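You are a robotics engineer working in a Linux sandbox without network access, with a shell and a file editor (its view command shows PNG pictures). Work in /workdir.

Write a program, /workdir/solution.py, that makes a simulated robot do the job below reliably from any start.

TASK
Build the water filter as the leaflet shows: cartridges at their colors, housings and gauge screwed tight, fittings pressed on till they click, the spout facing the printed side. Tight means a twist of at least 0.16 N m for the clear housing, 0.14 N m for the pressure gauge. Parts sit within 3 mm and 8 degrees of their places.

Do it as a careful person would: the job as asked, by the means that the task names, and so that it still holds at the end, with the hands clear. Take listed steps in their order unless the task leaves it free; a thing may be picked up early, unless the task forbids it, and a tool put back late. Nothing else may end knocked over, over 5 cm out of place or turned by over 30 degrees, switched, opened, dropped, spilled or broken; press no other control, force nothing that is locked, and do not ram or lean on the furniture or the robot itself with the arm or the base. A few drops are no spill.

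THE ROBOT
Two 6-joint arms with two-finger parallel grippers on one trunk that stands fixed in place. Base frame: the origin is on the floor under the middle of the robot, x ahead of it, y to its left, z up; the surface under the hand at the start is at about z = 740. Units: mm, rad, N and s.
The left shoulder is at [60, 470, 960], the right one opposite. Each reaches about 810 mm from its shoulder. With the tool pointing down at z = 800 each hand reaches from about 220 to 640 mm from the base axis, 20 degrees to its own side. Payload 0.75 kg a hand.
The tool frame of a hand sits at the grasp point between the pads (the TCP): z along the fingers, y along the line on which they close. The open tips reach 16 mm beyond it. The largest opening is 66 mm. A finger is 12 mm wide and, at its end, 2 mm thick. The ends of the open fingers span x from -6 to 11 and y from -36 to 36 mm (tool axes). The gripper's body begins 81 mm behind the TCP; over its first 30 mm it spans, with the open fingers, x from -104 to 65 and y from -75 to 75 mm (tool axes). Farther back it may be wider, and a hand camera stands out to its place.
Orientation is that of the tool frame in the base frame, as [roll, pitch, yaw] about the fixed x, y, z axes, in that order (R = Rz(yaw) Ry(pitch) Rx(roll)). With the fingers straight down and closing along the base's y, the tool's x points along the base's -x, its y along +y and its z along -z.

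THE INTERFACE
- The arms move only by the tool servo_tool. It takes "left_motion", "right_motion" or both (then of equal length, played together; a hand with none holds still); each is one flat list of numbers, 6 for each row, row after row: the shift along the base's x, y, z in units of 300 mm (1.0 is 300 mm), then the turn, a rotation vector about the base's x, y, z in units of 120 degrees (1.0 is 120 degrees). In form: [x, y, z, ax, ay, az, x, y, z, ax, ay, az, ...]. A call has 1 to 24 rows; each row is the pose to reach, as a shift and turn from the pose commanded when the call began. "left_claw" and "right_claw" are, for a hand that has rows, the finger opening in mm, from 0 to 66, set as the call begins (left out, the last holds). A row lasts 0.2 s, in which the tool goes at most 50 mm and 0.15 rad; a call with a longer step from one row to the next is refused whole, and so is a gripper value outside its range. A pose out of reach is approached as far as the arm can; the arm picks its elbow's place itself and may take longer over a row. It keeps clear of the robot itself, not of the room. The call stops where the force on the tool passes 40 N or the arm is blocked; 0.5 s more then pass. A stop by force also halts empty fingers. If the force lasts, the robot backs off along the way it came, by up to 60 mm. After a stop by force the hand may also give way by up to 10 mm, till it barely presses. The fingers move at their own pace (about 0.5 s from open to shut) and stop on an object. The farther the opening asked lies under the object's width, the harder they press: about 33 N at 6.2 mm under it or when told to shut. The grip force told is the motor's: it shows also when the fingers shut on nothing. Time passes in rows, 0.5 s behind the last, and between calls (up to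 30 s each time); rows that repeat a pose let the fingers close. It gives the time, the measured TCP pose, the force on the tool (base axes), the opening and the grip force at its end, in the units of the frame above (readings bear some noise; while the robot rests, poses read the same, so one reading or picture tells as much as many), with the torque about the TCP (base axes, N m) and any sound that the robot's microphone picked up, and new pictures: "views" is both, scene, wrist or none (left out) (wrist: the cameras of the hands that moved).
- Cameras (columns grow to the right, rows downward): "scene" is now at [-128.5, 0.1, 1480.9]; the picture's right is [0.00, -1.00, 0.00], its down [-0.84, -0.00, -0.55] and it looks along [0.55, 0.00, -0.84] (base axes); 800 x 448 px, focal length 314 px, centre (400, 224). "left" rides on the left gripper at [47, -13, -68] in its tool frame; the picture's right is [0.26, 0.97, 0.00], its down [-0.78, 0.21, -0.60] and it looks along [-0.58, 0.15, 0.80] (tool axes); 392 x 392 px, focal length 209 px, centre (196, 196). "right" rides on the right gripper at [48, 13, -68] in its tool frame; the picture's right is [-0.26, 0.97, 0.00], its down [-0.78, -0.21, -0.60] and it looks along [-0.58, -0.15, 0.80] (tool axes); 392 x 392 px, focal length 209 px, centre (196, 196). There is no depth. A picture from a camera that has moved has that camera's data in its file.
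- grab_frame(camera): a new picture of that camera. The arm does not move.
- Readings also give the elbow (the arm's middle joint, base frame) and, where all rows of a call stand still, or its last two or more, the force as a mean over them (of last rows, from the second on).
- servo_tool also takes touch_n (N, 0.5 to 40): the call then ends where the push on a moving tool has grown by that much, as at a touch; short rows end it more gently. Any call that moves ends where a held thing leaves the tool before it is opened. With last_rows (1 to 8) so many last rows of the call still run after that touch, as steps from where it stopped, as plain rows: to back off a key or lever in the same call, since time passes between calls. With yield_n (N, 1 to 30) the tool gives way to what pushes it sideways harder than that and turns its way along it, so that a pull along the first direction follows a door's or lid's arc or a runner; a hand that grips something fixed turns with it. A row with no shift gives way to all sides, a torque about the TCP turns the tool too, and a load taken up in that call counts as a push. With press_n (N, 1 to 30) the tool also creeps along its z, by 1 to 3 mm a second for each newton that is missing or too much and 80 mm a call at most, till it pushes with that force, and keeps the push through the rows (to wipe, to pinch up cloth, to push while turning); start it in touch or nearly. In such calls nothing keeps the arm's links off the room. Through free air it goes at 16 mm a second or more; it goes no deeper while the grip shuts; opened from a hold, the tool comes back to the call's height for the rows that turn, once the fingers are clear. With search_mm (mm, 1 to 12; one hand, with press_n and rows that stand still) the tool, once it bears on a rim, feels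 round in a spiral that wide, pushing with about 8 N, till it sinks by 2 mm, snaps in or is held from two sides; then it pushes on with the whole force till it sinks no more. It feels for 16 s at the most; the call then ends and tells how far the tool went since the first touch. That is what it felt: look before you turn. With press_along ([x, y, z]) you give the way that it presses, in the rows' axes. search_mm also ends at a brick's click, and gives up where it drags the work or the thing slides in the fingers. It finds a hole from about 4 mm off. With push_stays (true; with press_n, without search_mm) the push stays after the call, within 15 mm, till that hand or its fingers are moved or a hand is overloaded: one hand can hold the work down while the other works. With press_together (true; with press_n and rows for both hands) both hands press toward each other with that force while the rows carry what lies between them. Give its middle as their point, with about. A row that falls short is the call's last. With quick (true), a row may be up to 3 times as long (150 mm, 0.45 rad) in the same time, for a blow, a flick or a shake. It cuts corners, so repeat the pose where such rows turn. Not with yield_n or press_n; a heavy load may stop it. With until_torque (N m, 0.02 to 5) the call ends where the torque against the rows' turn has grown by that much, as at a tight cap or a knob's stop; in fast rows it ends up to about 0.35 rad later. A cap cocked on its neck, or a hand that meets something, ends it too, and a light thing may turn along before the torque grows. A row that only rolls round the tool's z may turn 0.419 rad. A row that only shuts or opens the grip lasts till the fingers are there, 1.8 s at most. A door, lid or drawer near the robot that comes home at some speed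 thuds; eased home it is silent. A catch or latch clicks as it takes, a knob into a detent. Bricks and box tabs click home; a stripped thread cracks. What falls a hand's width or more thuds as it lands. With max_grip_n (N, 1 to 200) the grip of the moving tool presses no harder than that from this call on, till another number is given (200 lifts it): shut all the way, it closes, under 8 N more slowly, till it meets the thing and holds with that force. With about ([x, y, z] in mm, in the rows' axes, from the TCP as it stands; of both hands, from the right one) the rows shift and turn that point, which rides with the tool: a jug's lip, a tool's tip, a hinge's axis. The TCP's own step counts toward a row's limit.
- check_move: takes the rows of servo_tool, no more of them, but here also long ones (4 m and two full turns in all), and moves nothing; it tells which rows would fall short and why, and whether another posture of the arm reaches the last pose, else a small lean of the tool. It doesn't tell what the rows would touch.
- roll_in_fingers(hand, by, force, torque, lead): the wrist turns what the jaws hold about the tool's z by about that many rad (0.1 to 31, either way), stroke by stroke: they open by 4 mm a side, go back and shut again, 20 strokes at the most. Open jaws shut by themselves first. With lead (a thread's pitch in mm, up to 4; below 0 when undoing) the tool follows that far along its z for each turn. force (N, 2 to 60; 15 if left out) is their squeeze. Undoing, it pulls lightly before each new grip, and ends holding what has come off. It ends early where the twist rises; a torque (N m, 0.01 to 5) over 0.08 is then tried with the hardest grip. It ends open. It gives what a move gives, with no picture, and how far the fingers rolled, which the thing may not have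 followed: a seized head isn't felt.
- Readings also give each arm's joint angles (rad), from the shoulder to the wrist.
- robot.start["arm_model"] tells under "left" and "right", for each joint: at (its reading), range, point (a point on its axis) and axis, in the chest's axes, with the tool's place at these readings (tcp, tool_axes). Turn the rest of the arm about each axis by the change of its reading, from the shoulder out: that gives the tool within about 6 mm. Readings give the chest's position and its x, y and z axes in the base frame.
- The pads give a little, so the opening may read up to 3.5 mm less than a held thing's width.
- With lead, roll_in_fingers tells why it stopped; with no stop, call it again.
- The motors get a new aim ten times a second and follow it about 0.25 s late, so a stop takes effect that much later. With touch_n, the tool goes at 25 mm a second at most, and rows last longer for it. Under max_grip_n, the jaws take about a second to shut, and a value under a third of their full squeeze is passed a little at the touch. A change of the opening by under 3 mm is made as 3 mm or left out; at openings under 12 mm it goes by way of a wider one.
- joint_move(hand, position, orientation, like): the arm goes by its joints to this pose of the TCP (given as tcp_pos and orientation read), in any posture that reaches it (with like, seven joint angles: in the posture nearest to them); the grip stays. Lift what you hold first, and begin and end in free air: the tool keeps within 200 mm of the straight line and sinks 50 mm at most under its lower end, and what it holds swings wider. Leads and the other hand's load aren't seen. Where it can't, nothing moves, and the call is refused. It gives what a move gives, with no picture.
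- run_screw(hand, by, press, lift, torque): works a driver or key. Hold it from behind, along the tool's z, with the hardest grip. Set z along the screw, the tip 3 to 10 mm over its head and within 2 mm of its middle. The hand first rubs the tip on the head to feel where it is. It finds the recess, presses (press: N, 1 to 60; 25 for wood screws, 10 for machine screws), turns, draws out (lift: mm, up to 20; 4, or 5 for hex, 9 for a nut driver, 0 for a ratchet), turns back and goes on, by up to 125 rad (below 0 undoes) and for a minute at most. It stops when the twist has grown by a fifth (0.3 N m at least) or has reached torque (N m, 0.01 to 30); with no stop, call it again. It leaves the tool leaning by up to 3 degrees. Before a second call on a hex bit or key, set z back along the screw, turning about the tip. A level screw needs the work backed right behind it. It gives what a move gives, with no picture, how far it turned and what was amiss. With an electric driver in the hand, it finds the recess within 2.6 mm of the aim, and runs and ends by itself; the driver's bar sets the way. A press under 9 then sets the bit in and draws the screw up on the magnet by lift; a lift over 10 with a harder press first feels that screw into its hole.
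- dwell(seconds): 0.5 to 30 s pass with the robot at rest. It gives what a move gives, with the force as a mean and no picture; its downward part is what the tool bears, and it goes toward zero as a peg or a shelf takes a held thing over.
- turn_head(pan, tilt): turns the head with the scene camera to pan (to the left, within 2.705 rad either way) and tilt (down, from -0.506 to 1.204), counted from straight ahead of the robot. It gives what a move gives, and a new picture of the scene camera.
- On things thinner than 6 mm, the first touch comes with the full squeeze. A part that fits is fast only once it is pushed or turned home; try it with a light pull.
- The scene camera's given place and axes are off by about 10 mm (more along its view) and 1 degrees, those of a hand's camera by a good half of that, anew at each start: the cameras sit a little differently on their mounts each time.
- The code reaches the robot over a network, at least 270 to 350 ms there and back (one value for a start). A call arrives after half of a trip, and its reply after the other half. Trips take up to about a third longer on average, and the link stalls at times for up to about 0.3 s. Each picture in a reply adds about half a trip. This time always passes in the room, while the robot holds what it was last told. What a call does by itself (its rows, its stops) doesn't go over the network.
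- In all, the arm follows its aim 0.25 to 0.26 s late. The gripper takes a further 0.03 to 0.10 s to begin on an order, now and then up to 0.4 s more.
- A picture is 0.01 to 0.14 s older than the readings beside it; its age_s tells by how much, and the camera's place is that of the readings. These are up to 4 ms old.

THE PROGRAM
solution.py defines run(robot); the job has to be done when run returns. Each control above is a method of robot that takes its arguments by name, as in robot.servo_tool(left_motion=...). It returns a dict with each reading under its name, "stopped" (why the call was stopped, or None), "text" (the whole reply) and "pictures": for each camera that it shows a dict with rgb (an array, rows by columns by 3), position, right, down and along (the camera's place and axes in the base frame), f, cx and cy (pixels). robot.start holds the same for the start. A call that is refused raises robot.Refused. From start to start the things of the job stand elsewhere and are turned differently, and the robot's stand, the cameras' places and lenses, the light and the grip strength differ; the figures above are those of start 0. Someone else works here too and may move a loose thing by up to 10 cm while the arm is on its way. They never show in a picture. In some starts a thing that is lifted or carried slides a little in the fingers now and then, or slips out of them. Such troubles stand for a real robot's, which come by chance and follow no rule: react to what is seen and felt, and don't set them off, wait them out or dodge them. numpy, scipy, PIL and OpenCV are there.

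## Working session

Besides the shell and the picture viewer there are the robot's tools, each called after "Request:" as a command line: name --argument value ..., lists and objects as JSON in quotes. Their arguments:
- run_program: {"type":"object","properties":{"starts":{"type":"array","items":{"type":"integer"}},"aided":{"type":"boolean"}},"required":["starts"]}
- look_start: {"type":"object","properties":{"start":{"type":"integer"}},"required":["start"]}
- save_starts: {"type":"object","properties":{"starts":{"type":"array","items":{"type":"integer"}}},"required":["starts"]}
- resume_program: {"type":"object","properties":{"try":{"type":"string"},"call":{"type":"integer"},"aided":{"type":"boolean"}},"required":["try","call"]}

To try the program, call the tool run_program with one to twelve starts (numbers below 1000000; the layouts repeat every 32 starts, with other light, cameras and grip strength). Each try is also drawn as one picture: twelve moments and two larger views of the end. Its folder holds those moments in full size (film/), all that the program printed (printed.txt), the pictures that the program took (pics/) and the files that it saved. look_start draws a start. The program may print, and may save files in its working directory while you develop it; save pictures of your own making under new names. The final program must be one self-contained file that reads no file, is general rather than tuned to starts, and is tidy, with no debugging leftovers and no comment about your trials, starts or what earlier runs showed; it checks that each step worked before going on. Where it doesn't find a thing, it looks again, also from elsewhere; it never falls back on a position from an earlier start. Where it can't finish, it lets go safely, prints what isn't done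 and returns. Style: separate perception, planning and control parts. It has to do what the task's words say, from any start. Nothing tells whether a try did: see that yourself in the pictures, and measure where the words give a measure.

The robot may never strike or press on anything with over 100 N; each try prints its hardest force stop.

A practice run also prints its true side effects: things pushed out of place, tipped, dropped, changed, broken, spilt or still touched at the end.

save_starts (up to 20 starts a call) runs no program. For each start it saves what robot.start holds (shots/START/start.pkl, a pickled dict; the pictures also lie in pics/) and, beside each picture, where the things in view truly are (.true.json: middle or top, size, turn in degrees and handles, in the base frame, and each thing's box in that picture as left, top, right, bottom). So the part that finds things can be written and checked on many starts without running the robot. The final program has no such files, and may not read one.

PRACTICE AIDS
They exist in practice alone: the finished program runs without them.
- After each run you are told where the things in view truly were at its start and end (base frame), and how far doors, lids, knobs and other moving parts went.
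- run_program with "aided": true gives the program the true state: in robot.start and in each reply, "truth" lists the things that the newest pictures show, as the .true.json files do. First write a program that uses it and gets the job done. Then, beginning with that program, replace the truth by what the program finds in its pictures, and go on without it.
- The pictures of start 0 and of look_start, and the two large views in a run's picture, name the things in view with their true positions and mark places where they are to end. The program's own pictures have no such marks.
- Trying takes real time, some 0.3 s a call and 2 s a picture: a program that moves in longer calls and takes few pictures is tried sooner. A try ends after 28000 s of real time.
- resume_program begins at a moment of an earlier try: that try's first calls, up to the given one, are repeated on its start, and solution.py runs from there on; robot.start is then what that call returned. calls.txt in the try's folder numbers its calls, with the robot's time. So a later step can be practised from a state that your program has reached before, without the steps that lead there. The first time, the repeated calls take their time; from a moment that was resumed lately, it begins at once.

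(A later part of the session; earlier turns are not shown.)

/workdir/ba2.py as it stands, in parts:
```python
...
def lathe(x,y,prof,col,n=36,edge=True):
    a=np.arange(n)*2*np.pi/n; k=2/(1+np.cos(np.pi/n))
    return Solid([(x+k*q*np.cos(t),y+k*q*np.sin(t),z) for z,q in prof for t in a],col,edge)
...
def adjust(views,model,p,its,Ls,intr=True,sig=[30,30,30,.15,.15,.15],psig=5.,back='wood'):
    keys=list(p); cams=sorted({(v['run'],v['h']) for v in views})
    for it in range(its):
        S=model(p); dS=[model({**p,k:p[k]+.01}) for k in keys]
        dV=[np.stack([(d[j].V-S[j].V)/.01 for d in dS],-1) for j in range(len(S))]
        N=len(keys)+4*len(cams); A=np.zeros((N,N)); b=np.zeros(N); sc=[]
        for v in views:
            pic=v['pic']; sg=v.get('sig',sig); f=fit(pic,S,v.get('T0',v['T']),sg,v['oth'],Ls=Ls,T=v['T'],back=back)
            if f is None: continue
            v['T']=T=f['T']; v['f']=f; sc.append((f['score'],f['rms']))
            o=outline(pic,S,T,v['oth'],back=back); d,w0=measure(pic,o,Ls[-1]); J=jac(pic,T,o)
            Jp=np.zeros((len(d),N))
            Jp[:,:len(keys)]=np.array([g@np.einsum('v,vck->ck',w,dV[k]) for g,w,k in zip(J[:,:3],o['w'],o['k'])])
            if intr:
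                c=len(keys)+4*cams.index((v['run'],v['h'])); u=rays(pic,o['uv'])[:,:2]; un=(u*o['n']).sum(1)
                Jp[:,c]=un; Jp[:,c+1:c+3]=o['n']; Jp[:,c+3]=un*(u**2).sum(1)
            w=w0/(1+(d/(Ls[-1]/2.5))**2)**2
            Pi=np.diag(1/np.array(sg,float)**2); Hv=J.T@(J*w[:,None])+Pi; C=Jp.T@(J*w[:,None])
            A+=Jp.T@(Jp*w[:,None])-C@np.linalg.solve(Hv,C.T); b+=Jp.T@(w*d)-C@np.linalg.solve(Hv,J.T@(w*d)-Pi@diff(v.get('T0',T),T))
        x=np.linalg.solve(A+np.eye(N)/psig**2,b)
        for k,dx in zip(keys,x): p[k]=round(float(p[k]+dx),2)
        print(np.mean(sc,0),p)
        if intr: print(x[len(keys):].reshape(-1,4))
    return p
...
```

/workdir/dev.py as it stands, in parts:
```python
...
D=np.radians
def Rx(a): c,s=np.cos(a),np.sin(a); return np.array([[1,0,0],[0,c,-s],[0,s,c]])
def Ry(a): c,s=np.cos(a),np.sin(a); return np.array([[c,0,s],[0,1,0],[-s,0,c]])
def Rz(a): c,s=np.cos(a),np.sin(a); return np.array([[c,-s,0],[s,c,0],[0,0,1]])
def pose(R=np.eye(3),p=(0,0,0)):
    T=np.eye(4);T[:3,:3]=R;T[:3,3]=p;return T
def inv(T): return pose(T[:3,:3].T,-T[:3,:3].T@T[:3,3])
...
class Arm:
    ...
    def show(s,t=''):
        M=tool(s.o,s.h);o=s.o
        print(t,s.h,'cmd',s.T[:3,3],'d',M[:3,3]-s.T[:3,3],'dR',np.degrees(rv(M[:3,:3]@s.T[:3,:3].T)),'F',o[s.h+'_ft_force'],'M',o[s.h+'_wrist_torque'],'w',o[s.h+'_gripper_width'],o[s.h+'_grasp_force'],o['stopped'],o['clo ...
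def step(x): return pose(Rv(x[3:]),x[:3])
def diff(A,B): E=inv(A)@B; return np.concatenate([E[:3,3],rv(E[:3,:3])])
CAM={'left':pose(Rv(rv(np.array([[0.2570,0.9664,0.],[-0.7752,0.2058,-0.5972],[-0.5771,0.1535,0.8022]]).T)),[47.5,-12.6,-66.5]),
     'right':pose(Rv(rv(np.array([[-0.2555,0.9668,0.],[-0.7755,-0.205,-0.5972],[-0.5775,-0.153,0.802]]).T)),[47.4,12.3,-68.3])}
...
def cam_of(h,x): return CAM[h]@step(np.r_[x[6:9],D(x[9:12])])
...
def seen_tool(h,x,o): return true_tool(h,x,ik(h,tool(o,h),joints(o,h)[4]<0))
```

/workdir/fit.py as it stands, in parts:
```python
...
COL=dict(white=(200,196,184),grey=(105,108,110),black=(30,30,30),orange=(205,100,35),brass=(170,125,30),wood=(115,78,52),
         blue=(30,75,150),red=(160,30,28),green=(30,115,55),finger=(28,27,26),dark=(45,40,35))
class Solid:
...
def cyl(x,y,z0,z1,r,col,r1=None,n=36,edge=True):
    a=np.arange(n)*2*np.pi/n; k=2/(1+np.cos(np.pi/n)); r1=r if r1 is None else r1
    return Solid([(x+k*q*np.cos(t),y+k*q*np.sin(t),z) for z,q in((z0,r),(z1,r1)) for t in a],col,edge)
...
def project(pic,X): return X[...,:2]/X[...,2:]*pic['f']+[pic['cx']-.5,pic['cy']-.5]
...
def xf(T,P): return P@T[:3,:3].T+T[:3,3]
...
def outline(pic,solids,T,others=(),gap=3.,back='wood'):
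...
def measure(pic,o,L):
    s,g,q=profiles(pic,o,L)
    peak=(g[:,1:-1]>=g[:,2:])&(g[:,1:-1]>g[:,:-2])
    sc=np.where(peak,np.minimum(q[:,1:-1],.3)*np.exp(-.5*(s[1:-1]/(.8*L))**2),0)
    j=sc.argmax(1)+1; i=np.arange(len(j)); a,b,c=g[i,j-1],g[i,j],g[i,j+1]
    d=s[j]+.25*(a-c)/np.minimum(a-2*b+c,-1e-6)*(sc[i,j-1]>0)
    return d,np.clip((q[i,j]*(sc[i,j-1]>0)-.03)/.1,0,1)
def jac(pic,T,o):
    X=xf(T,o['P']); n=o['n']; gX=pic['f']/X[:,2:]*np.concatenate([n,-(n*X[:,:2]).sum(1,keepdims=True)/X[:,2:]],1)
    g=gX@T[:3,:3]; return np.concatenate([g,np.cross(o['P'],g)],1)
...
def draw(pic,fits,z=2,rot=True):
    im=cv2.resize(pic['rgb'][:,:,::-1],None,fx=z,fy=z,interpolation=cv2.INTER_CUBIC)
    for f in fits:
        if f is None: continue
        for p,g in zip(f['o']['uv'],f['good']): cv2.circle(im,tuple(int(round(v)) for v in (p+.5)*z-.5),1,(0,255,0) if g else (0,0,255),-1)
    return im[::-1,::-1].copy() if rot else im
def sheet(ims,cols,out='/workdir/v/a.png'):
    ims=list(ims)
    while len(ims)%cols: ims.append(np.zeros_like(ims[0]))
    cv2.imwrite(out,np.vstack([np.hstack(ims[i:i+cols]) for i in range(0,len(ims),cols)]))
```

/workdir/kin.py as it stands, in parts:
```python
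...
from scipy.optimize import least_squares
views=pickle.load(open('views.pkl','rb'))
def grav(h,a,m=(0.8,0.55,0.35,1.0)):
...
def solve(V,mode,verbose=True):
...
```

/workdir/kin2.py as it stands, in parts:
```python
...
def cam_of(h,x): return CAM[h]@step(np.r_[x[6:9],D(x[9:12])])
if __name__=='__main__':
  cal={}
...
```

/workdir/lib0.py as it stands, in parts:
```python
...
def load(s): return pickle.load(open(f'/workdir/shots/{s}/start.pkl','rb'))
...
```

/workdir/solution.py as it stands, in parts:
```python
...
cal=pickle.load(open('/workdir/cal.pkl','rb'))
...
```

```bash
cd /workdir; head -34 runs/006_start0/printed.txt | cut -c1-90; python3 - <<'E'
from dev import *
from fit import sheet,project,xf
import cv2
L=pickle.load(open('runs/006_start0/log.pkl','rb')); cal=pickle.load(open('cal.pkl','rb'))
ims=[]
for l in L:
    if l['tag']=='grip':
        pic=l['o']['pictures']['right']; im=cv2.resize((255*(pic['rgb'][:,:,::-1]/255.)**.6).astype(np.uint8),None,fx=1,fy=1,interpolation=2)
        T=inv(seen_tool('right',cal[0,'right'],l['o'])@cam_of('right',cal[0,'right']))@seen_tool('left',cal[0,'left'],l['o'])
        for e,c in zip(np.eye(3)*16,((0,0,255),(0,255,0),(255,0,0))):
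            u=project(pic,xf(T,np.array([[0,0,0],e]))); cv2.line(im,tuple(u[0].astype(int)),tuple(u[1].astype(int)),c,1)
        ims.append(im[::-1,::-1])
sheet(ims,4)
E
```

```text
r 0 [-0.85 -1.14  1.47  1.17  0.09 -0.96] [-8.8, -9.9, 0.3] [-0.2, 0.2, 0.0]
r 1 [-0.53 -0.15  0.41  1.77  0.77 -0.51] [-11.2, -12.0, -1.5] [0.07, -0.18, 0.03]
r 2 [-0.17  0.11  0.26  1.97  1.1   0.26] [-10.7, -12.8, -1.9] [0.16, -0.23, 0.04]
r 3 [ 0.01  0.7  -0.41  2.82  1.56  0.58] [-9.2, -11.7, -0.8] [0.13, -0.25, 0.05]
r 4 [ 0.21  1.64 -1.44  3.52  2.62  1.27] [-10.6, -14.0, -1.1] [0.16, -0.32, 0.05]
r 3 [ 0.24  1.6  -1.36  3.09  2.09  1.1 ] [6.6, 7.7, 2.6] [-0.2, 0.27, -0.05]
r 2 [-0.01  1.62 -0.97  2.64  1.72  0.43] [8.6, 10.2, 1.2] [-0.23, 0.25, -0.02]
r 1 [-0.2   1.57 -0.3   1.9   1.02 -0.15] [8.8, 9.6, -0.6] [-0.16, 0.2, -0.06]
r 0 [-0.3   1.46  0.14  1.17  0.53 -0.51] [13.0, 15.5, -0.6] [-0.22, 0.26, -0.03]
r -1 [-0.63  0.91  0.48  0.61  0.22 -1.14] [12.6, 15.6, -0.3] [-0.22, 0.28, -0.07]
r -2 [-0.85  0.26  1.15  0.18 -0.2  -1.76] [12.2, 15.3, -1.8] [-0.2, 0.28, -0.05]
r -3 [-1.04 -0.47  1.96 -0.65 -1.24 -2.2 ] [10.8, 12.6, -1.1] [-0.09, 0.23, -0.05]
r -4 [-1.35 -1.03  2.32 -1.17 -1.64 -3.14] [13.1, 14.3, -0.1] [-0.15, 0.26, -0.05]
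r -5 [-1.66 -1.64  2.95 -1.55 -2.22 -3.83] [12.3, 14.2, -1.0] [-0.16, 0.25, -0.04]
r -6 [-1.97 -2.34  3.68 -1.91 -2.87 -4.45] [12.4, 14.9, -0.7] [-0.21, 0.29, -0.06]
r -5 [-1.78 -2.33  3.66 -1.92 -2.86 -4.26] [1.8, 1.8, -3.1] [0.3, -0.16, 0.02]
r -4 [-1.58 -2.36  3.43 -1.48 -2.19 -3.37] [-6.0, -6.8, -4.3] [0.15, -0.26, 0.09]
r -3 [-1.3  -2.36  2.79 -0.94 -1.68 -2.76] [-9.7, -11.1, -2.2] [0.22, -0.27, 0.03]
r -2 [-1.06 -2.14  2.16 -0.3  -1.07 -2.1 ] [-9.9, -11.8, -0.9] [0.07, -0.24, 0.06]
r -1 [-0.9  -1.44  1.48  0.34 -0.26 -1.79] [-10.9, -13.4, -2.7] [0.16, -0.28, 0.07]
r 0 [-0.52 -1.03  1.18  0.94 -0.13 -0.97] [-12.1, -12.3, -2.3] [0.13, -0.29, 0.04]
r 1 [-0.27 -0.13  0.05  1.47  1.   -0.45] [-11.1, -14.2, -2.2] [0.17, -0.29, 0.04]
r 2 [-0.15  0.53 -0.75  2.08  1.91  0.34] [-6.8, -10.1, 0.5] [-0.05, -0.05, 0.05]
r 3 [ 0.15  0.74 -0.67  2.53  1.76  1.03] [-8.3, -10.6, -0.1] [-0.11, -0.01, 0.09]
r 4 [ 0.38  1.5  -1.45  3.23  2.66  1.52] [-11.7, -12.8, -1.6] [0.2, -0.26, 0.02]
r 5 [ 0.47  1.89 -1.74  4.1   3.01  1.87] [-11.4, -14.1, -0.8] [0.18, -0.24, 0.06]
r 6 [ 0.71  2.56 -2.52  4.71  3.85  2.43] [-10.2, -12.9, -1.1] [0.18, -0.26, 0.02]
r 6 [ 0.71  2.6  -2.6   4.7   3.9   2.44] [-9.5, -11.6, -0.7] [0.14, -0.28, 0.01]
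r 6 [ 0.72  2.55 -2.55  4.7   3.78  2.44] [-8.2, -11.1, -1.2] [0.16, -0.24, 0.02]
r 0 [-0.42  1.44 -0.12  1.34  0.82 -0.57] [13.4, 14.6, -0.7] [-0.19, 0.28, -0.04]
r 0 [-0.44  1.41 -0.07  1.34  0.79 -0.58] [11.2, 14.1, -1.3] [-0.17, 0.29, -0.03]
dwell [-0.44  1.35 -0.02  1.34  0.79 -0.59]
dwell [-0.47  1.19  0.22  1.34  0.6  -0.61]
dwell [-0.48  0.93  0.33  1.22  0.52 -0.59]
```

View /workdir/v/a.png

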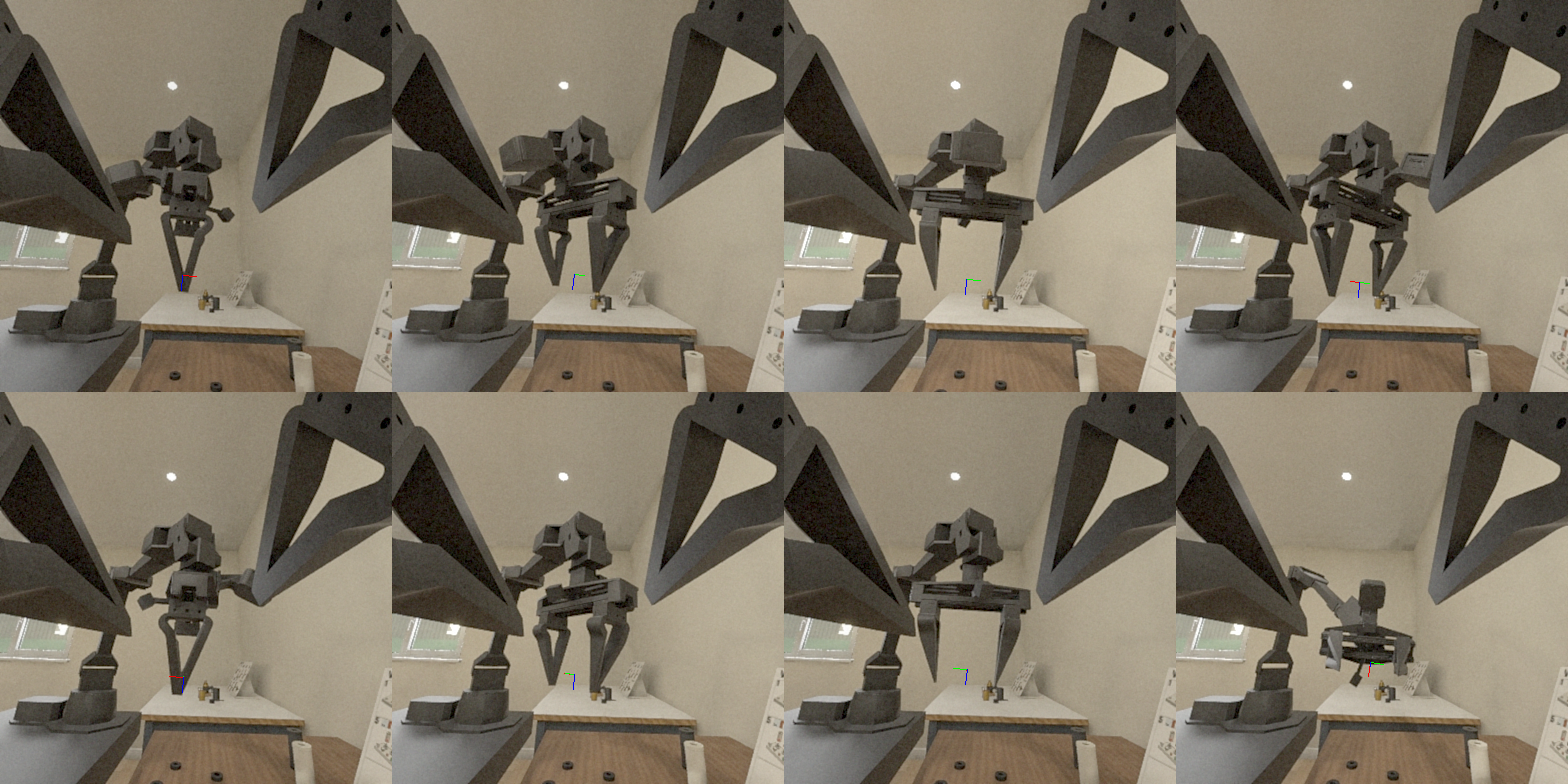

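```bash
cd /workdir; python3 - <<'E'
from dev import *
from fit import sheet,project,xf
import cv2
L=pickle.load(open('runs/006_start0/log.pkl','rb')); cal=pickle.load(open('cal.pkl','rb'))
xs=np.arange(-130,90,1.5);ys=np.arange(-90,90,1.5);zs=np.arange(-240,30,1.5)
G=np.stack(np.meshgrid(xs,ys,zs,indexing='ij'),-1).astype(np.float32); occ=np.ones(G.shape[:3],bool)
for l in L:
    if l['tag']=='grip':
        pic=l['o']['pictures']['right']; im=cv2.GaussianBlur(pic['rgb'].astype(np.float32),(0,0),.6)
        m=((im.mean(2)<88)|((im[...,0]-im[...,2])<12)&(im.mean(2)<125)).astype(np.uint8)
        T=inv(seen_tool('right',cal[0,'right'],l['o'])@cam_of('right',cal[0,'right']))@seen_tool('left',cal[0,'left'],l['o'])
        u=np.round(project(pic,xf(T,G))).astype(int).clip(0,391); occ&=m[u[...,1],u[...,0]]>0
ims=[]
for ax,hs in((1,xs),(0,ys)):
    a=occ.sum(ax).T; im=np.where(a>0,200-np.minimum(a*3,170),255).astype(np.uint8); im=cv2.cvtColor(cv2.resize(im,None,fx=5,fy=5,interpolation=0),8)
    for v in range(-120,100,20):
        x=int((v-hs[0])/1.5*5)+2; cv2.line(im,(x,0),(x,2000),(0,0,255) if v==0 else (255,150,0),1); cv2.putText(im,str(v),(x+1,10),0,.35,(0,0,255))
    for v in range(-220,30,20):
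        y=int((v-zs[0])/1.5*5)+2; cv2.line(im,(0,y),(2000,y),(0,0,255) if v==0 else (255,150,0),1); cv2.putText(im,str(v),(0,y-1),0,.35,(0,0,255))
    ims.append(im)
cv2.imwrite('v/a.png',np.hstack(ims))
ims=[];cnt={}
for l in L:
    t=l['tag']
    if t in('seal','cap','white','elbow','red','green','gauge','spout','housing','black'):
        cnt[t]=cnt.get(t,0)+1
        if cnt[t]>dict(seal=1,cap=2,white=1,elbow=3,red=1,green=1,gauge=2,spout=3,housing=2,black=0)[t]: continue
        im=l['o']['pictures'][l['h']]['rgb'][::-1,::-1,::-1]; r=125 if t in('spout','housing','white') else 65
        ims.append(cv2.resize(im[max(240-r,0):240+r,196-r:196+r],(390,390),interpolation=2))
sheet(ims,4,'v/b.png')
E
```

```text
(no output)
```

View /workdir/v/a.png

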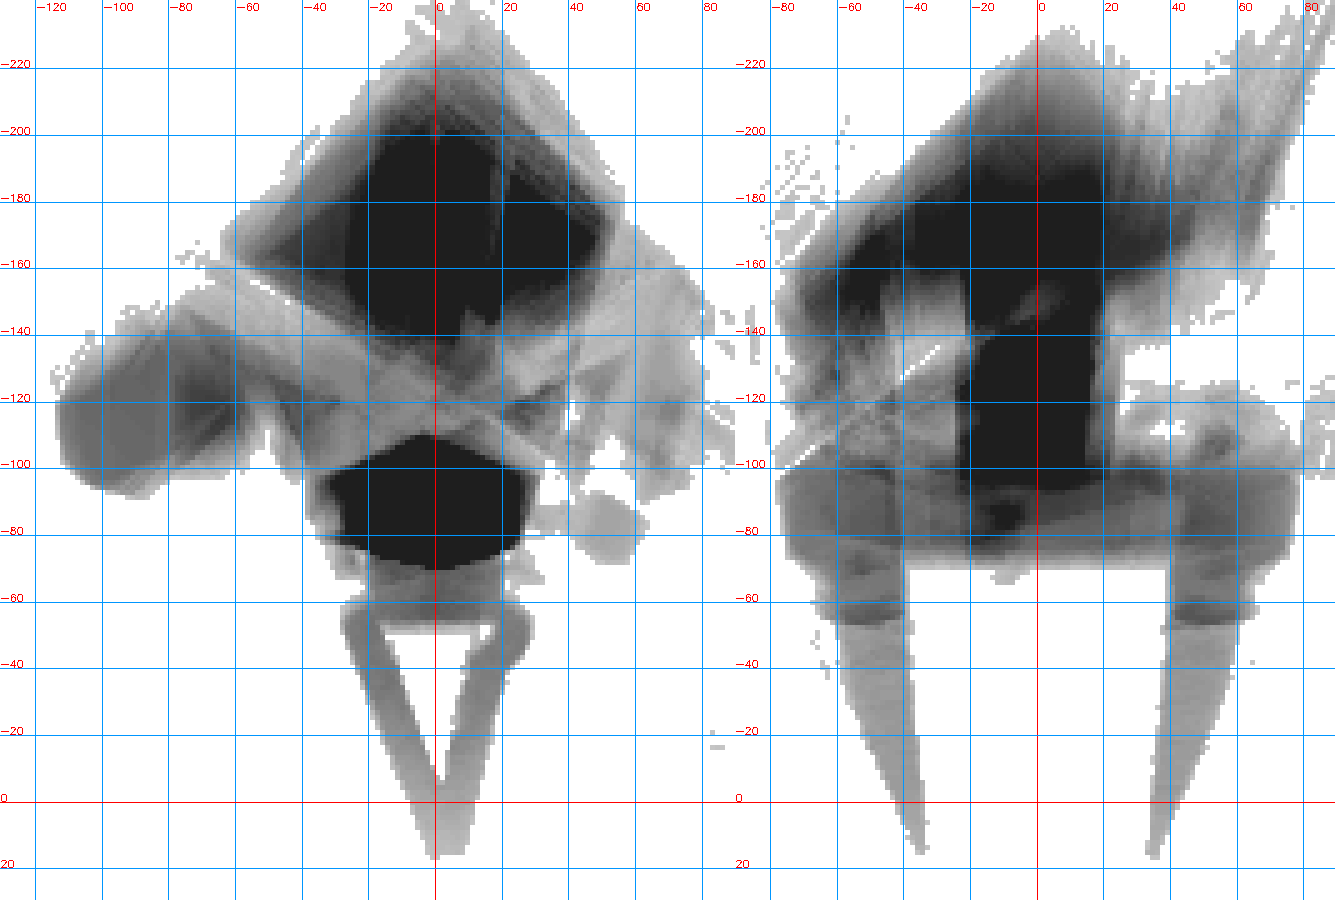

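View /workdir/v/b.png

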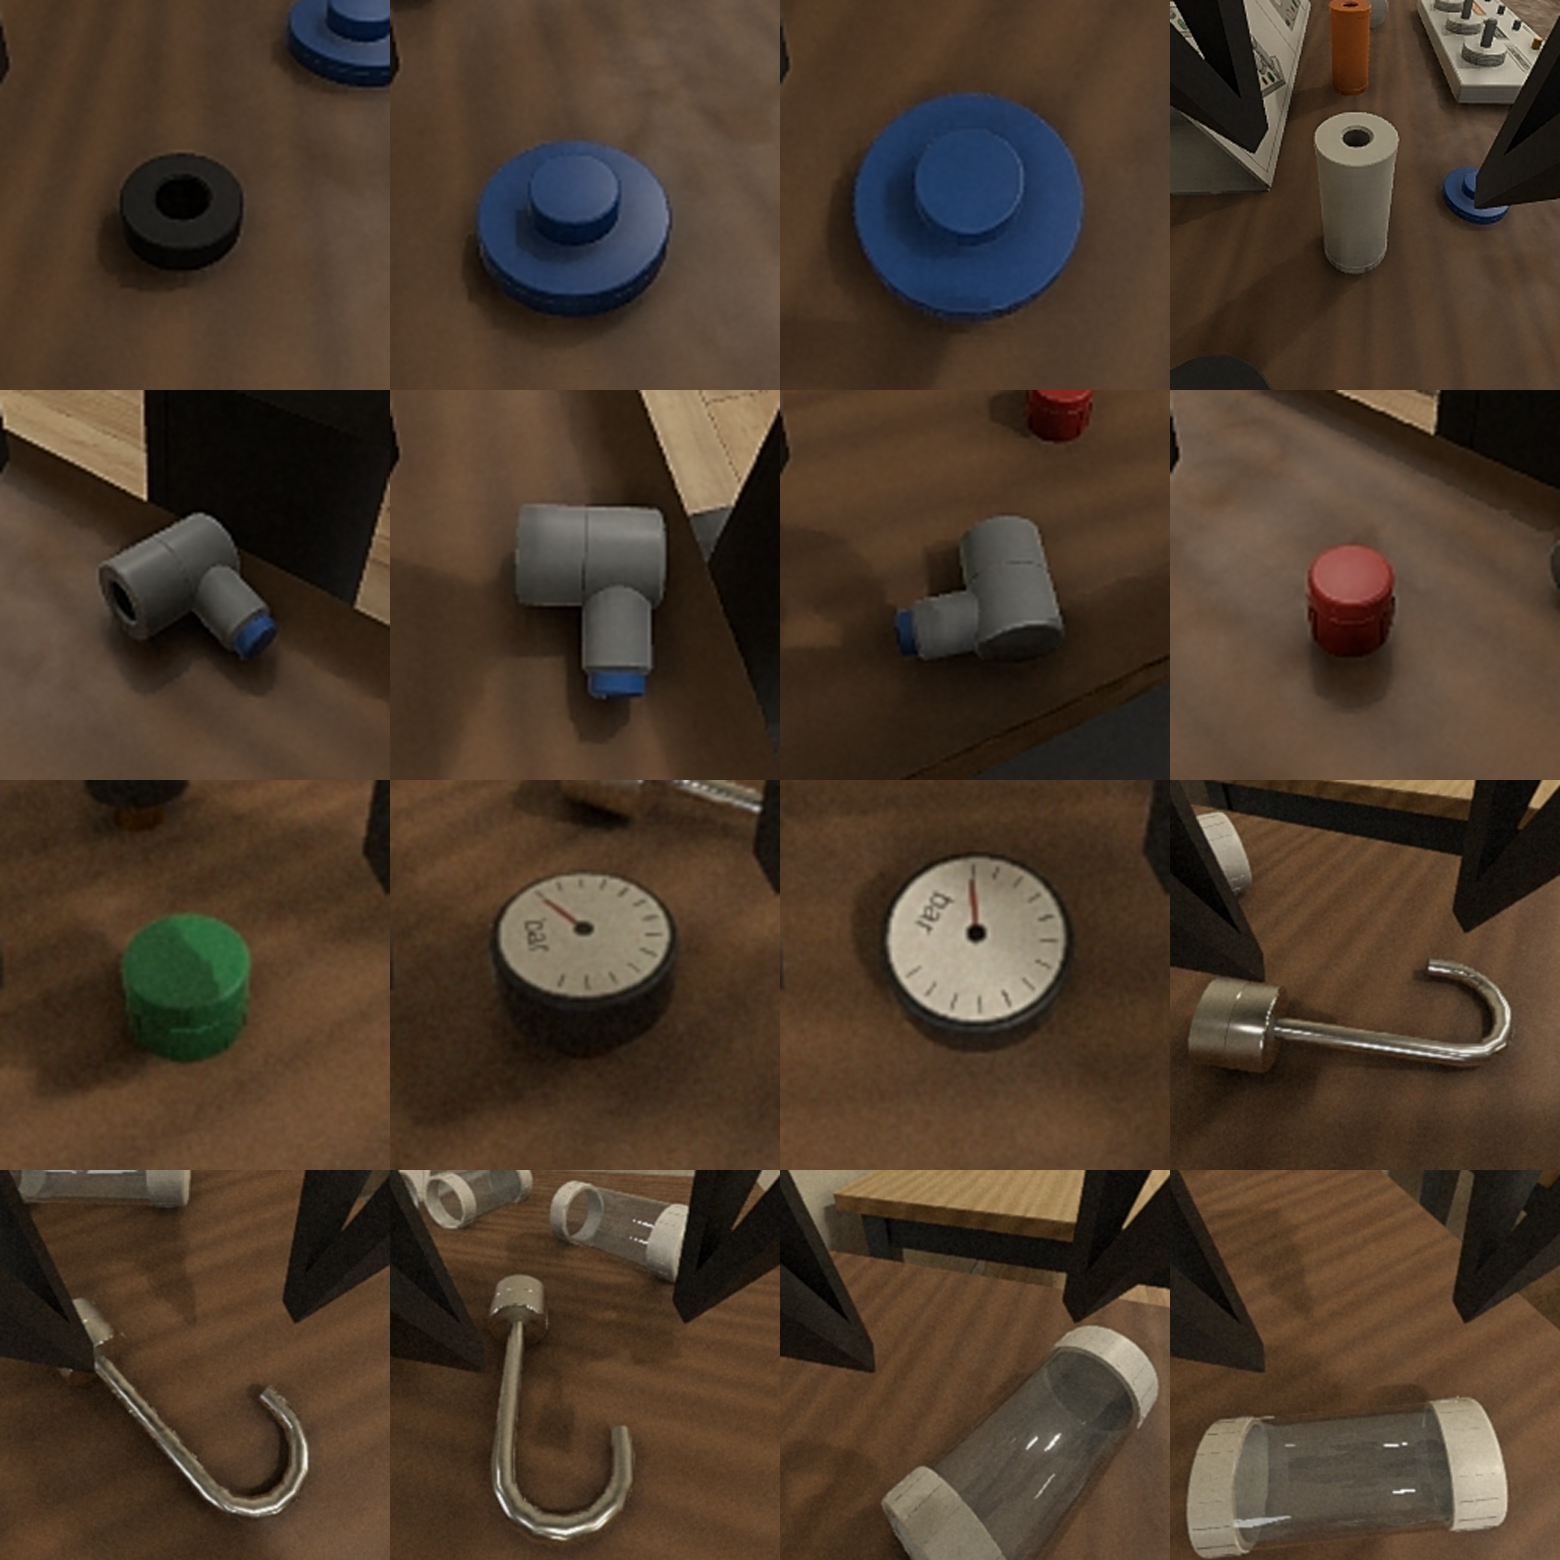

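```bash
cd /workdir
cat > fing.py <<'E'
from dev import *
from fit import *
cal=pickle.load(open('cal.pkl','rb'))
def finger_model(p,w):
    lv=[(p['zt'],'0'),(-8,'1'),(-32,'2')]
    return [Solid([(p[a+k],s*(w/2+p[b+k]),z) for z,k in lv for a,b in(('xa','ia'),('xb','ib'),('xa','oa'),('xb','ob'))],'finger') for s in(-1,1)]
def cut(w): return [Solid([(x,s*(w/2+y),z) for x,y,z in[(-20,1,-24),(22,1,-24),(-20,22,-24),(22,22,-24),(-32,1,-45),(34,1,-42),(-32,32,-45),(34,32,-42),(-30,1,-62),(32,1,-62),(-30,34,-62),(32,34,-62)]],'mask') for s in(-1,1)]
p=dict(zt=16,xa0=8.5,xb0=-1.5,ia0=0,ib0=0,oa0=2,ob0=2,xa1=13,xb1=-9,ia1=2,ib1=2,oa1=11,ob1=11,xa2=19,xb2=-20,ia2=4,ib2=4,oa2=19,ob2=19)
if __name__=='__main__':
    V=[]
    for l in pickle.load(open('runs/006_start0/log.pkl','rb')):
        if l['tag']=='fing' and l['o'][l['h']+'_gripper_width']>25: V+=[((0,l['h']),l['o']['pictures'][l['h']],l['o'][l['h']+'_gripper_width'])]*2
    for v in pickle.load(open('views.pkl','rb'))[::9]: V.append(((int(v['run'][9:]),v['h']),v['pic'],v['l']['o'][v['h']+'_gripper_width']))
    cams=list(cal); T0={c:inv(cam_of(c[1],cal[c])) for c in cams}; T=dict(T0); keys=list(p); p0=dict(p); N=len(keys)+24
    for L in(14,10,8,6,4,3,3,2,2):
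        A=np.zeros((N,N));b=np.zeros(N);F=[]
        for c,pic,w in V:
            S=finger_model(p,w); dS=[finger_model({**p,k:p[k]+.01},w) for k in keys]
            dV=[np.stack([(d[j].V-S[j].V)/.01 for d in dS],-1) for j in range(2)]
            o=outline(pic,S,T[c],[(s,T[c]) for s in cut(w)]); d,w0=measure(pic,o,L); J=jac(pic,T[c],o); Jp=np.zeros((len(d),N))
            Jp[:,:len(keys)]=np.array([g@np.einsum('v,vck->ck',ww,dV[k]) for g,ww,k in zip(J[:,:3],o['w'],o['k'])])
            i=len(keys)+6*cams.index(c); Jp[:,i:i+6]=J; ww=w0/(1+(d/(L/2.5))**2)**2
            A+=Jp.T@(Jp*ww[:,None]); b+=Jp.T@(ww*d); F.append(dict(o=o,good=(abs(d)<1)&(w0>.2),d=d))
        pr=np.r_[np.ones(len(keys))*.5,np.tile(1/np.array([.1,.1,.1,.0004,.0004,.02])**2,4)]
        e=np.r_[[p[k]-p0[k] for k in keys],np.concatenate([diff(T0[c],T[c]) for c in cams])]
        x=np.linalg.solve(A+np.diag(pr),b-pr*e)
        for k,dx in zip(keys,x): p[k]=round(float(p[k]+dx),2)
        for i,c in enumerate(cams): T[c]=T[c]@step(x[len(keys)+6*i:][:6])
    print(p,[round(f['good'].mean(),2) for f in F])
    for c in cams: e=diff(T0[c],T[c]); print(c,e[:3],np.degrees(e[3:]))
    sheet([draw(V[i][1],[F[i]],2)[:560] for i in(0,6,12,-1)],2)
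    for c in cams:
        dl=diff(T0[c],T[c])[5]; x=cal[c].copy(); x[5]+=np.degrees(dl); e=diff(CAM[c[1]],pose(Rz(-dl))@cam_of(c[1],x)); x[6:12]=np.r_[e[:3],np.degrees(e[3:])]; cal[c]=x
    pickle.dump(cal,open('cal2.pkl','wb'))
E
python3 fing.py
```

```text
{'zt': 16.39, 'xa0': 8.54, 'xb0': -1.31, 'ia0': 0.05, 'ib0': -0.01, 'oa0': 1.79, 'ob0': 2.0, 'xa1': 13.0, 'xb1': -9.33, 'ia1': 2.0, 'ib1': 2.22, 'oa1': 11.0, 'ob1': 11.0, 'xa2': 18.66, 'xb2': -18.28, 'ia2': 4.0, 'ib2': 4.6, 'oa2': 21.99, 'ob2': 19.0} [np.float64(0.99), np.float64(0.99), np.float64(0.98), np.float64(0.98), np.float64(0.96), np.float64(0.96), np.float64(1.0), np.float64(1.0), np.float64(1.0), np.float64(1.0), np.float64(0.97), np.float64(0.97), np.float64(0.99), np.float64(0.99), np.float64(0.99), np.float64(0.99), np.float64(1.0), np.float64(1.0), np.float64(0.98), np.float64(0.98), np.float64(0.98), np.float64(1.0), np.float64(1.0), np.float64(1.0), np.float64(0.96), np.float64(0.93), np.float64(0.93), np.float64(0.92), np.float64(0.78), np.float64(0.88), np.float64(1.0), np.float64(0.7), np.float64(0.97), np.float64(0.96), np.float64(0.96), np.float64(0.65)]
(0, 'left') [0.07 0.02 0.01] [-0.   -0.    0.45]
(0, 'right') [-0.13  0.1   0.05] [-0.   -0.   -1.43]
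(7, 'left') [ 0.14 -0.08 -0.02] [-0.    0.    2.52]
(7, 'right') [-0.08 -0.05 -0.03] [-0.    0.    0.03]
```

View /workdir/v/a.png

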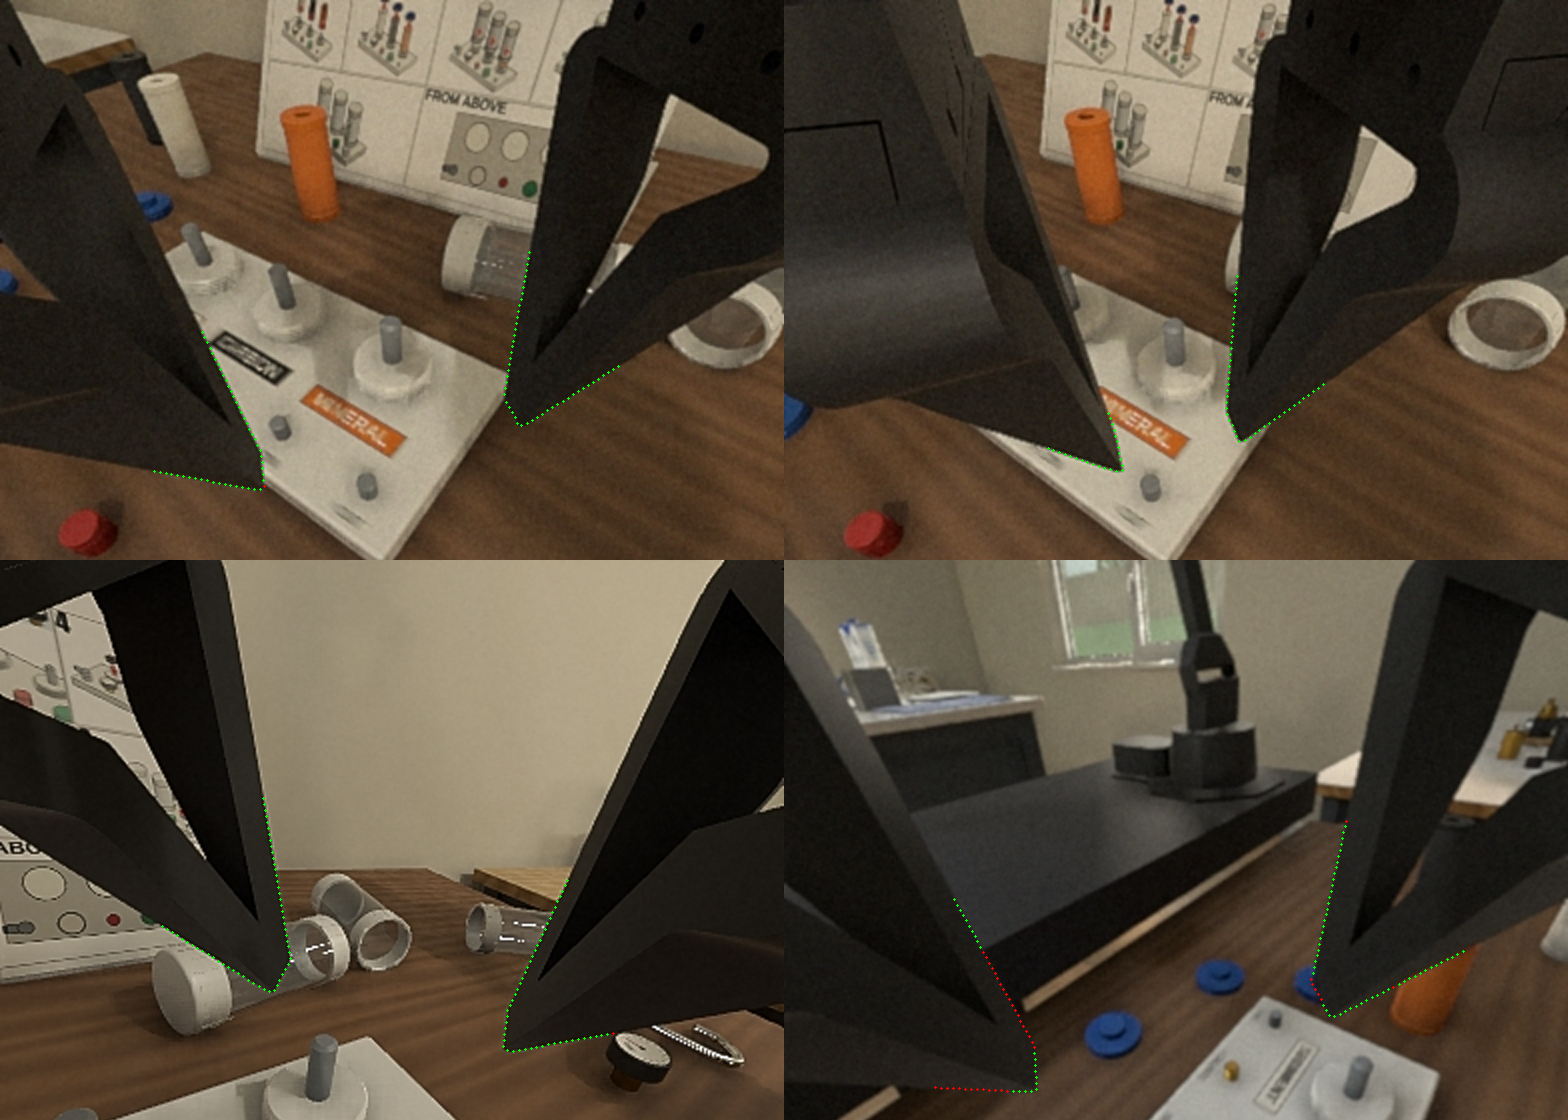

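```bash
cd /workdir; cp cal2.pkl cal.pkl
cat > parts_ba.py <<'E'
from dev import *
from fit import *
from ba2 import adjust,lathe
from fing import finger_model,cut
import io,contextlib
COL['steel']=(170,160,140)
cal=pickle.load(open('cal.pkl','rb'))
FP={'zt': 16.39, 'xa0': 8.54, 'xb0': -1.31, 'ia0': 0.05, 'ib0': -0.01, 'oa0': 1.79, 'ob0': 2.0, 'xa1': 13.0, 'xb1': -9.33, 'ia1': 2.0, 'ib1': 2.22, 'oa1': 11.0, 'ob1': 11.0, 'xa2': 18.66, 'xb2': -18.28, 'ia2': 4.0, 'ib2': 4.6, 'oa2': 21.99, 'ob2': 19.0}
def fmask(w):
    S=finger_model(FP,w)+cut(w)
    for s in S: s.col='mask'
    return S
def moved(S,T): return [Solid(xf(T,s.V),s.col,s.edge) for s in S]
def at(p): return pose(Rz(D(p.get('yaw',0)/2))@Ry(D(p.get('pit',0)/2))@Rx(D(p.get('rol',0)/2)),[p['x'],p['y'],p.get('z',0)])
LY=pose(Ry(np.pi/2))
def rod(a,b,r,col):
    a=np.array(a,float);b=np.array(b,float);L=np.linalg.norm(b-a);z=(b-a)/L;x=np.cross([0,1,0],z)
    return moved([cyl(0,0,0,L,r,col,n=16)],pose(np.c_[x,[0,1,0],z],a))[0]
def spout(p):
    t=np.linspace(0,np.pi,9); P=[(0,0,p['h'])]+[(p['R']-p['R']*np.cos(a),0,p['L']+p['R']*np.sin(a)) for a in t]+[(2*p['R'],0,p['L']-p['e'])]
    return moved([lathe(0,0,[(0,p['r']),(p['h']-1.5,p['r']),(p['h'],p['r']-1.5)],'steel')]+[rod(a,b,p['t'],'steel') for a,b in zip(P,P[1:])],at(p)@LY@pose(Rz(np.pi/2)))
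M=dict(
seal=(lambda p:moved([lathe(0,0,[(0,p['r']-.7),(1,p['r']),(p['h']-1,p['r']),(p['h'],p['r']-.7)],'black')],at(p)),dict(x=408,y=413,r=14.7,h=9)),
cap=(lambda p:moved([lathe(0,0,[(0,p['r']),(p['h']-1,p['r']),(p['h'],p['r']-1)],'blue'),cyl(0,0,p['h'],17,11,'blue')],at(p)),dict(x=351,y=335,r=23.5,h=9)),
white=(lambda p:moved([lathe(0,0,[(0,p['r']),(p['h']-1,p['r']),(p['h'],p['r']-1)],'white'),cyl(0,0,p['h'],p['h']+.05,p['hr'],'dark')],at(p)),dict(x=601,y=367,r=19.5,h=90,hr=6.5)),
red=(lambda p:moved([lathe(0,0,[(0,p['r']),(p['h']-1.5,p['r']),(p['h'],p['r']-1.5)],'red')],at(p)),dict(x=288,y=48,r=10,h=19)),
green=(lambda p:moved([lathe(0,0,[(0,p['r']),(p['h']-1.5,p['r']),(p['h'],p['r']-1.5)],'green')],at(p)),dict(x=309,y=-224,r=16,h=22)),
gauge=(lambda p:moved([lathe(0,0,[(p['h0'],p['r']),(p['h']-1,p['r']),(p['h'],p['r']-1)],'black'),cyl(0,0,p['h'],p['h']+.05,p['hr'],'white')],at(p)),dict(x=396,y=-260,r=20,h0=16,h=32,hr=18)),
elbow=(lambda p:moved([lathe(0,0,[(0,p['r']-.7),(1,p['r']),(p['h']-1,p['r']),(p['h'],p['r']-.7)],'grey'),rod((0,0,p['bz']),(p['bl'],0,p['bz']),p['br'],'grey'),rod((p['bl'],0,p['bz']),(p['tl'],0,p['bz']),p['tr'],'blue')],at(p)@LY@pose(Rz(-np.pi/2),[0,0,-15])),dict(x=235,y=94,z=10.5,yaw=2*164,pit=0,rol=0,r=10.5,h=30,bz=21,bl=23,br=7,tl=27.5,tr=5.5)),
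housing=(lambda p:moved([cyl(0,0,0,p['a'],p['r'],'white'),lathe(0,0,[(p['b'],p['r2']),(p['h']-1.5,p['r2']),(p['h'],p['r2']-1.5)],'white')],at(p)@LY@pose(p=[0,0,-65])),dict(x=595,y=-425,z=28.5,yaw=2*-118,pit=0,r=28.5,r2=28.5,a=18,b=108,h=131)),
spout=(spout,dict(x=470,y=-355,z=16,yaw=2*-155,pit=10,rol=0,r=16,h=28,R=24,L=120,e=12,t=4.5)),
)
if __name__=='__main__':
    import sys
    L=pickle.load(open('runs/006_start0/log.pkl','rb')); ims=[]
    for n in sys.argv[1:]:
        model,p=M[n]; V=[]
        for l in L:
            if l['tag']==n:
                h=l['h']; C=cam_of(h,cal[0,h]); T=inv(seen_tool(h,cal[0,h],l['o'])@C)@pose(p=[p['x'],p['y'],740])
                V.append(dict(run='r',h=h,pic=l['o']['pictures'][h],T=T,T0=T,oth=[(s,inv(C)) for s in fmask(66)]))
        c=(p['x'],p['y']); p={**p,'x':0,'y':0}
        if n in('spout','housing','elbow'):
            for v in V[:2]+V[-2:]:
                o=outline(v['pic'],model(p),v['T'],v['oth']); ims.append(draw(v['pic'],[dict(o=o,good=np.ones(len(o['k']),bool))],1))
        with contextlib.redirect_stdout(io.StringIO()):
            for Ls,its,sg in((14,6,.01),(8,4,.01),(4,3,.2),(2.5,3,.3)): p=adjust(V,model,p,its,(Ls,),False,[sg,sg,sg,1e-4,1e-4,1e-4],psig=1.)
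        print(n,c,p,[round(float(v['f']['score']),2) for v in V])
        if n in('spout','housing','elbow'): ims+=[draw(v['pic'],[v['f']],1) for v in V[:2]+V[-2:]]
    if ims: sheet([i[100:] for i in ims],4)
E
python3 parts_ba.py seal cap white red green gauge elbow housing spout
```

```text
seal (408, 413) {'x': 1.8, 'y': -0.17, 'r': 15.03, 'h': 9.78} [1.0, 1.0, 1.0, 1.0, 1.0, 0.98]
cap (351, 335) {'x': 0.95, 'y': 0.51, 'r': 23.4, 'h': 10.14} [0.43, 0.8, 0.69, 0.89, 1.0, 0.94]
white (601, 367) {'x': 1.05, 'y': -0.59, 'r': 19.8, 'h': 91.12, 'hr': 7.75} [0.93, 0.92, 0.88, 0.84, 0.88, 0.93]
red (288, 48) {'x': -0.13, 'y': 0.51, 'r': 9.99, 'h': 19.26} [0.31, 0.64, 0.47, 0.53, 0.85]
green (309, -224) {'x': -0.03, 'y': -0.8, 'r': 15.84, 'h': 21.85} [0.76, 0.64, 0.9, 0.82, 0.7, 0.56]
gauge (396, -260) {'x': -0.53, 'y': -0.82, 'r': 19.76, 'h0': 17.85, 'h': 32.61, 'hr': 17.8} [0.79, 0.91, 0.79, 0.95, 0.76, 0.92]
elbow (235, 94) {'x': -2.27, 'y': 0.09, 'z': 10.29, 'yaw': 329.67, 'pit': 3.61, 'rol': 15.97, 'r': 10.61, 'h': 29.88, 'bz': 20.95, 'bl': 23.71, 'br': 7.02, 'tl': 27.73, 'tr': 5.39} [0.69, 0.85, 0.73, 1.0]
housing (595, -425) {'x': 8.46, 'y': -2.34, 'z': 29.98, 'yaw': -233.82, 'pit': -13.55, 'r': 29.13, 'r2': 26.66, 'a': 17.76, 'b': 113.24, 'h': 127.37} [0.09, 0.03, 0.02]
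spout (470, -355) {'x': 4.81, 'y': -9.34, 'z': 15.75, 'yaw': -310.87, 'pit': 9.77, 'rol': 6.28, 'r': 29.69, 'h': 24.58, 'R': 23.94, 'L': 126.25, 'e': 11.81, 't': 4.21} [0.1, 0.04, 0.03, 0.05, 0.05, 0.1]
```

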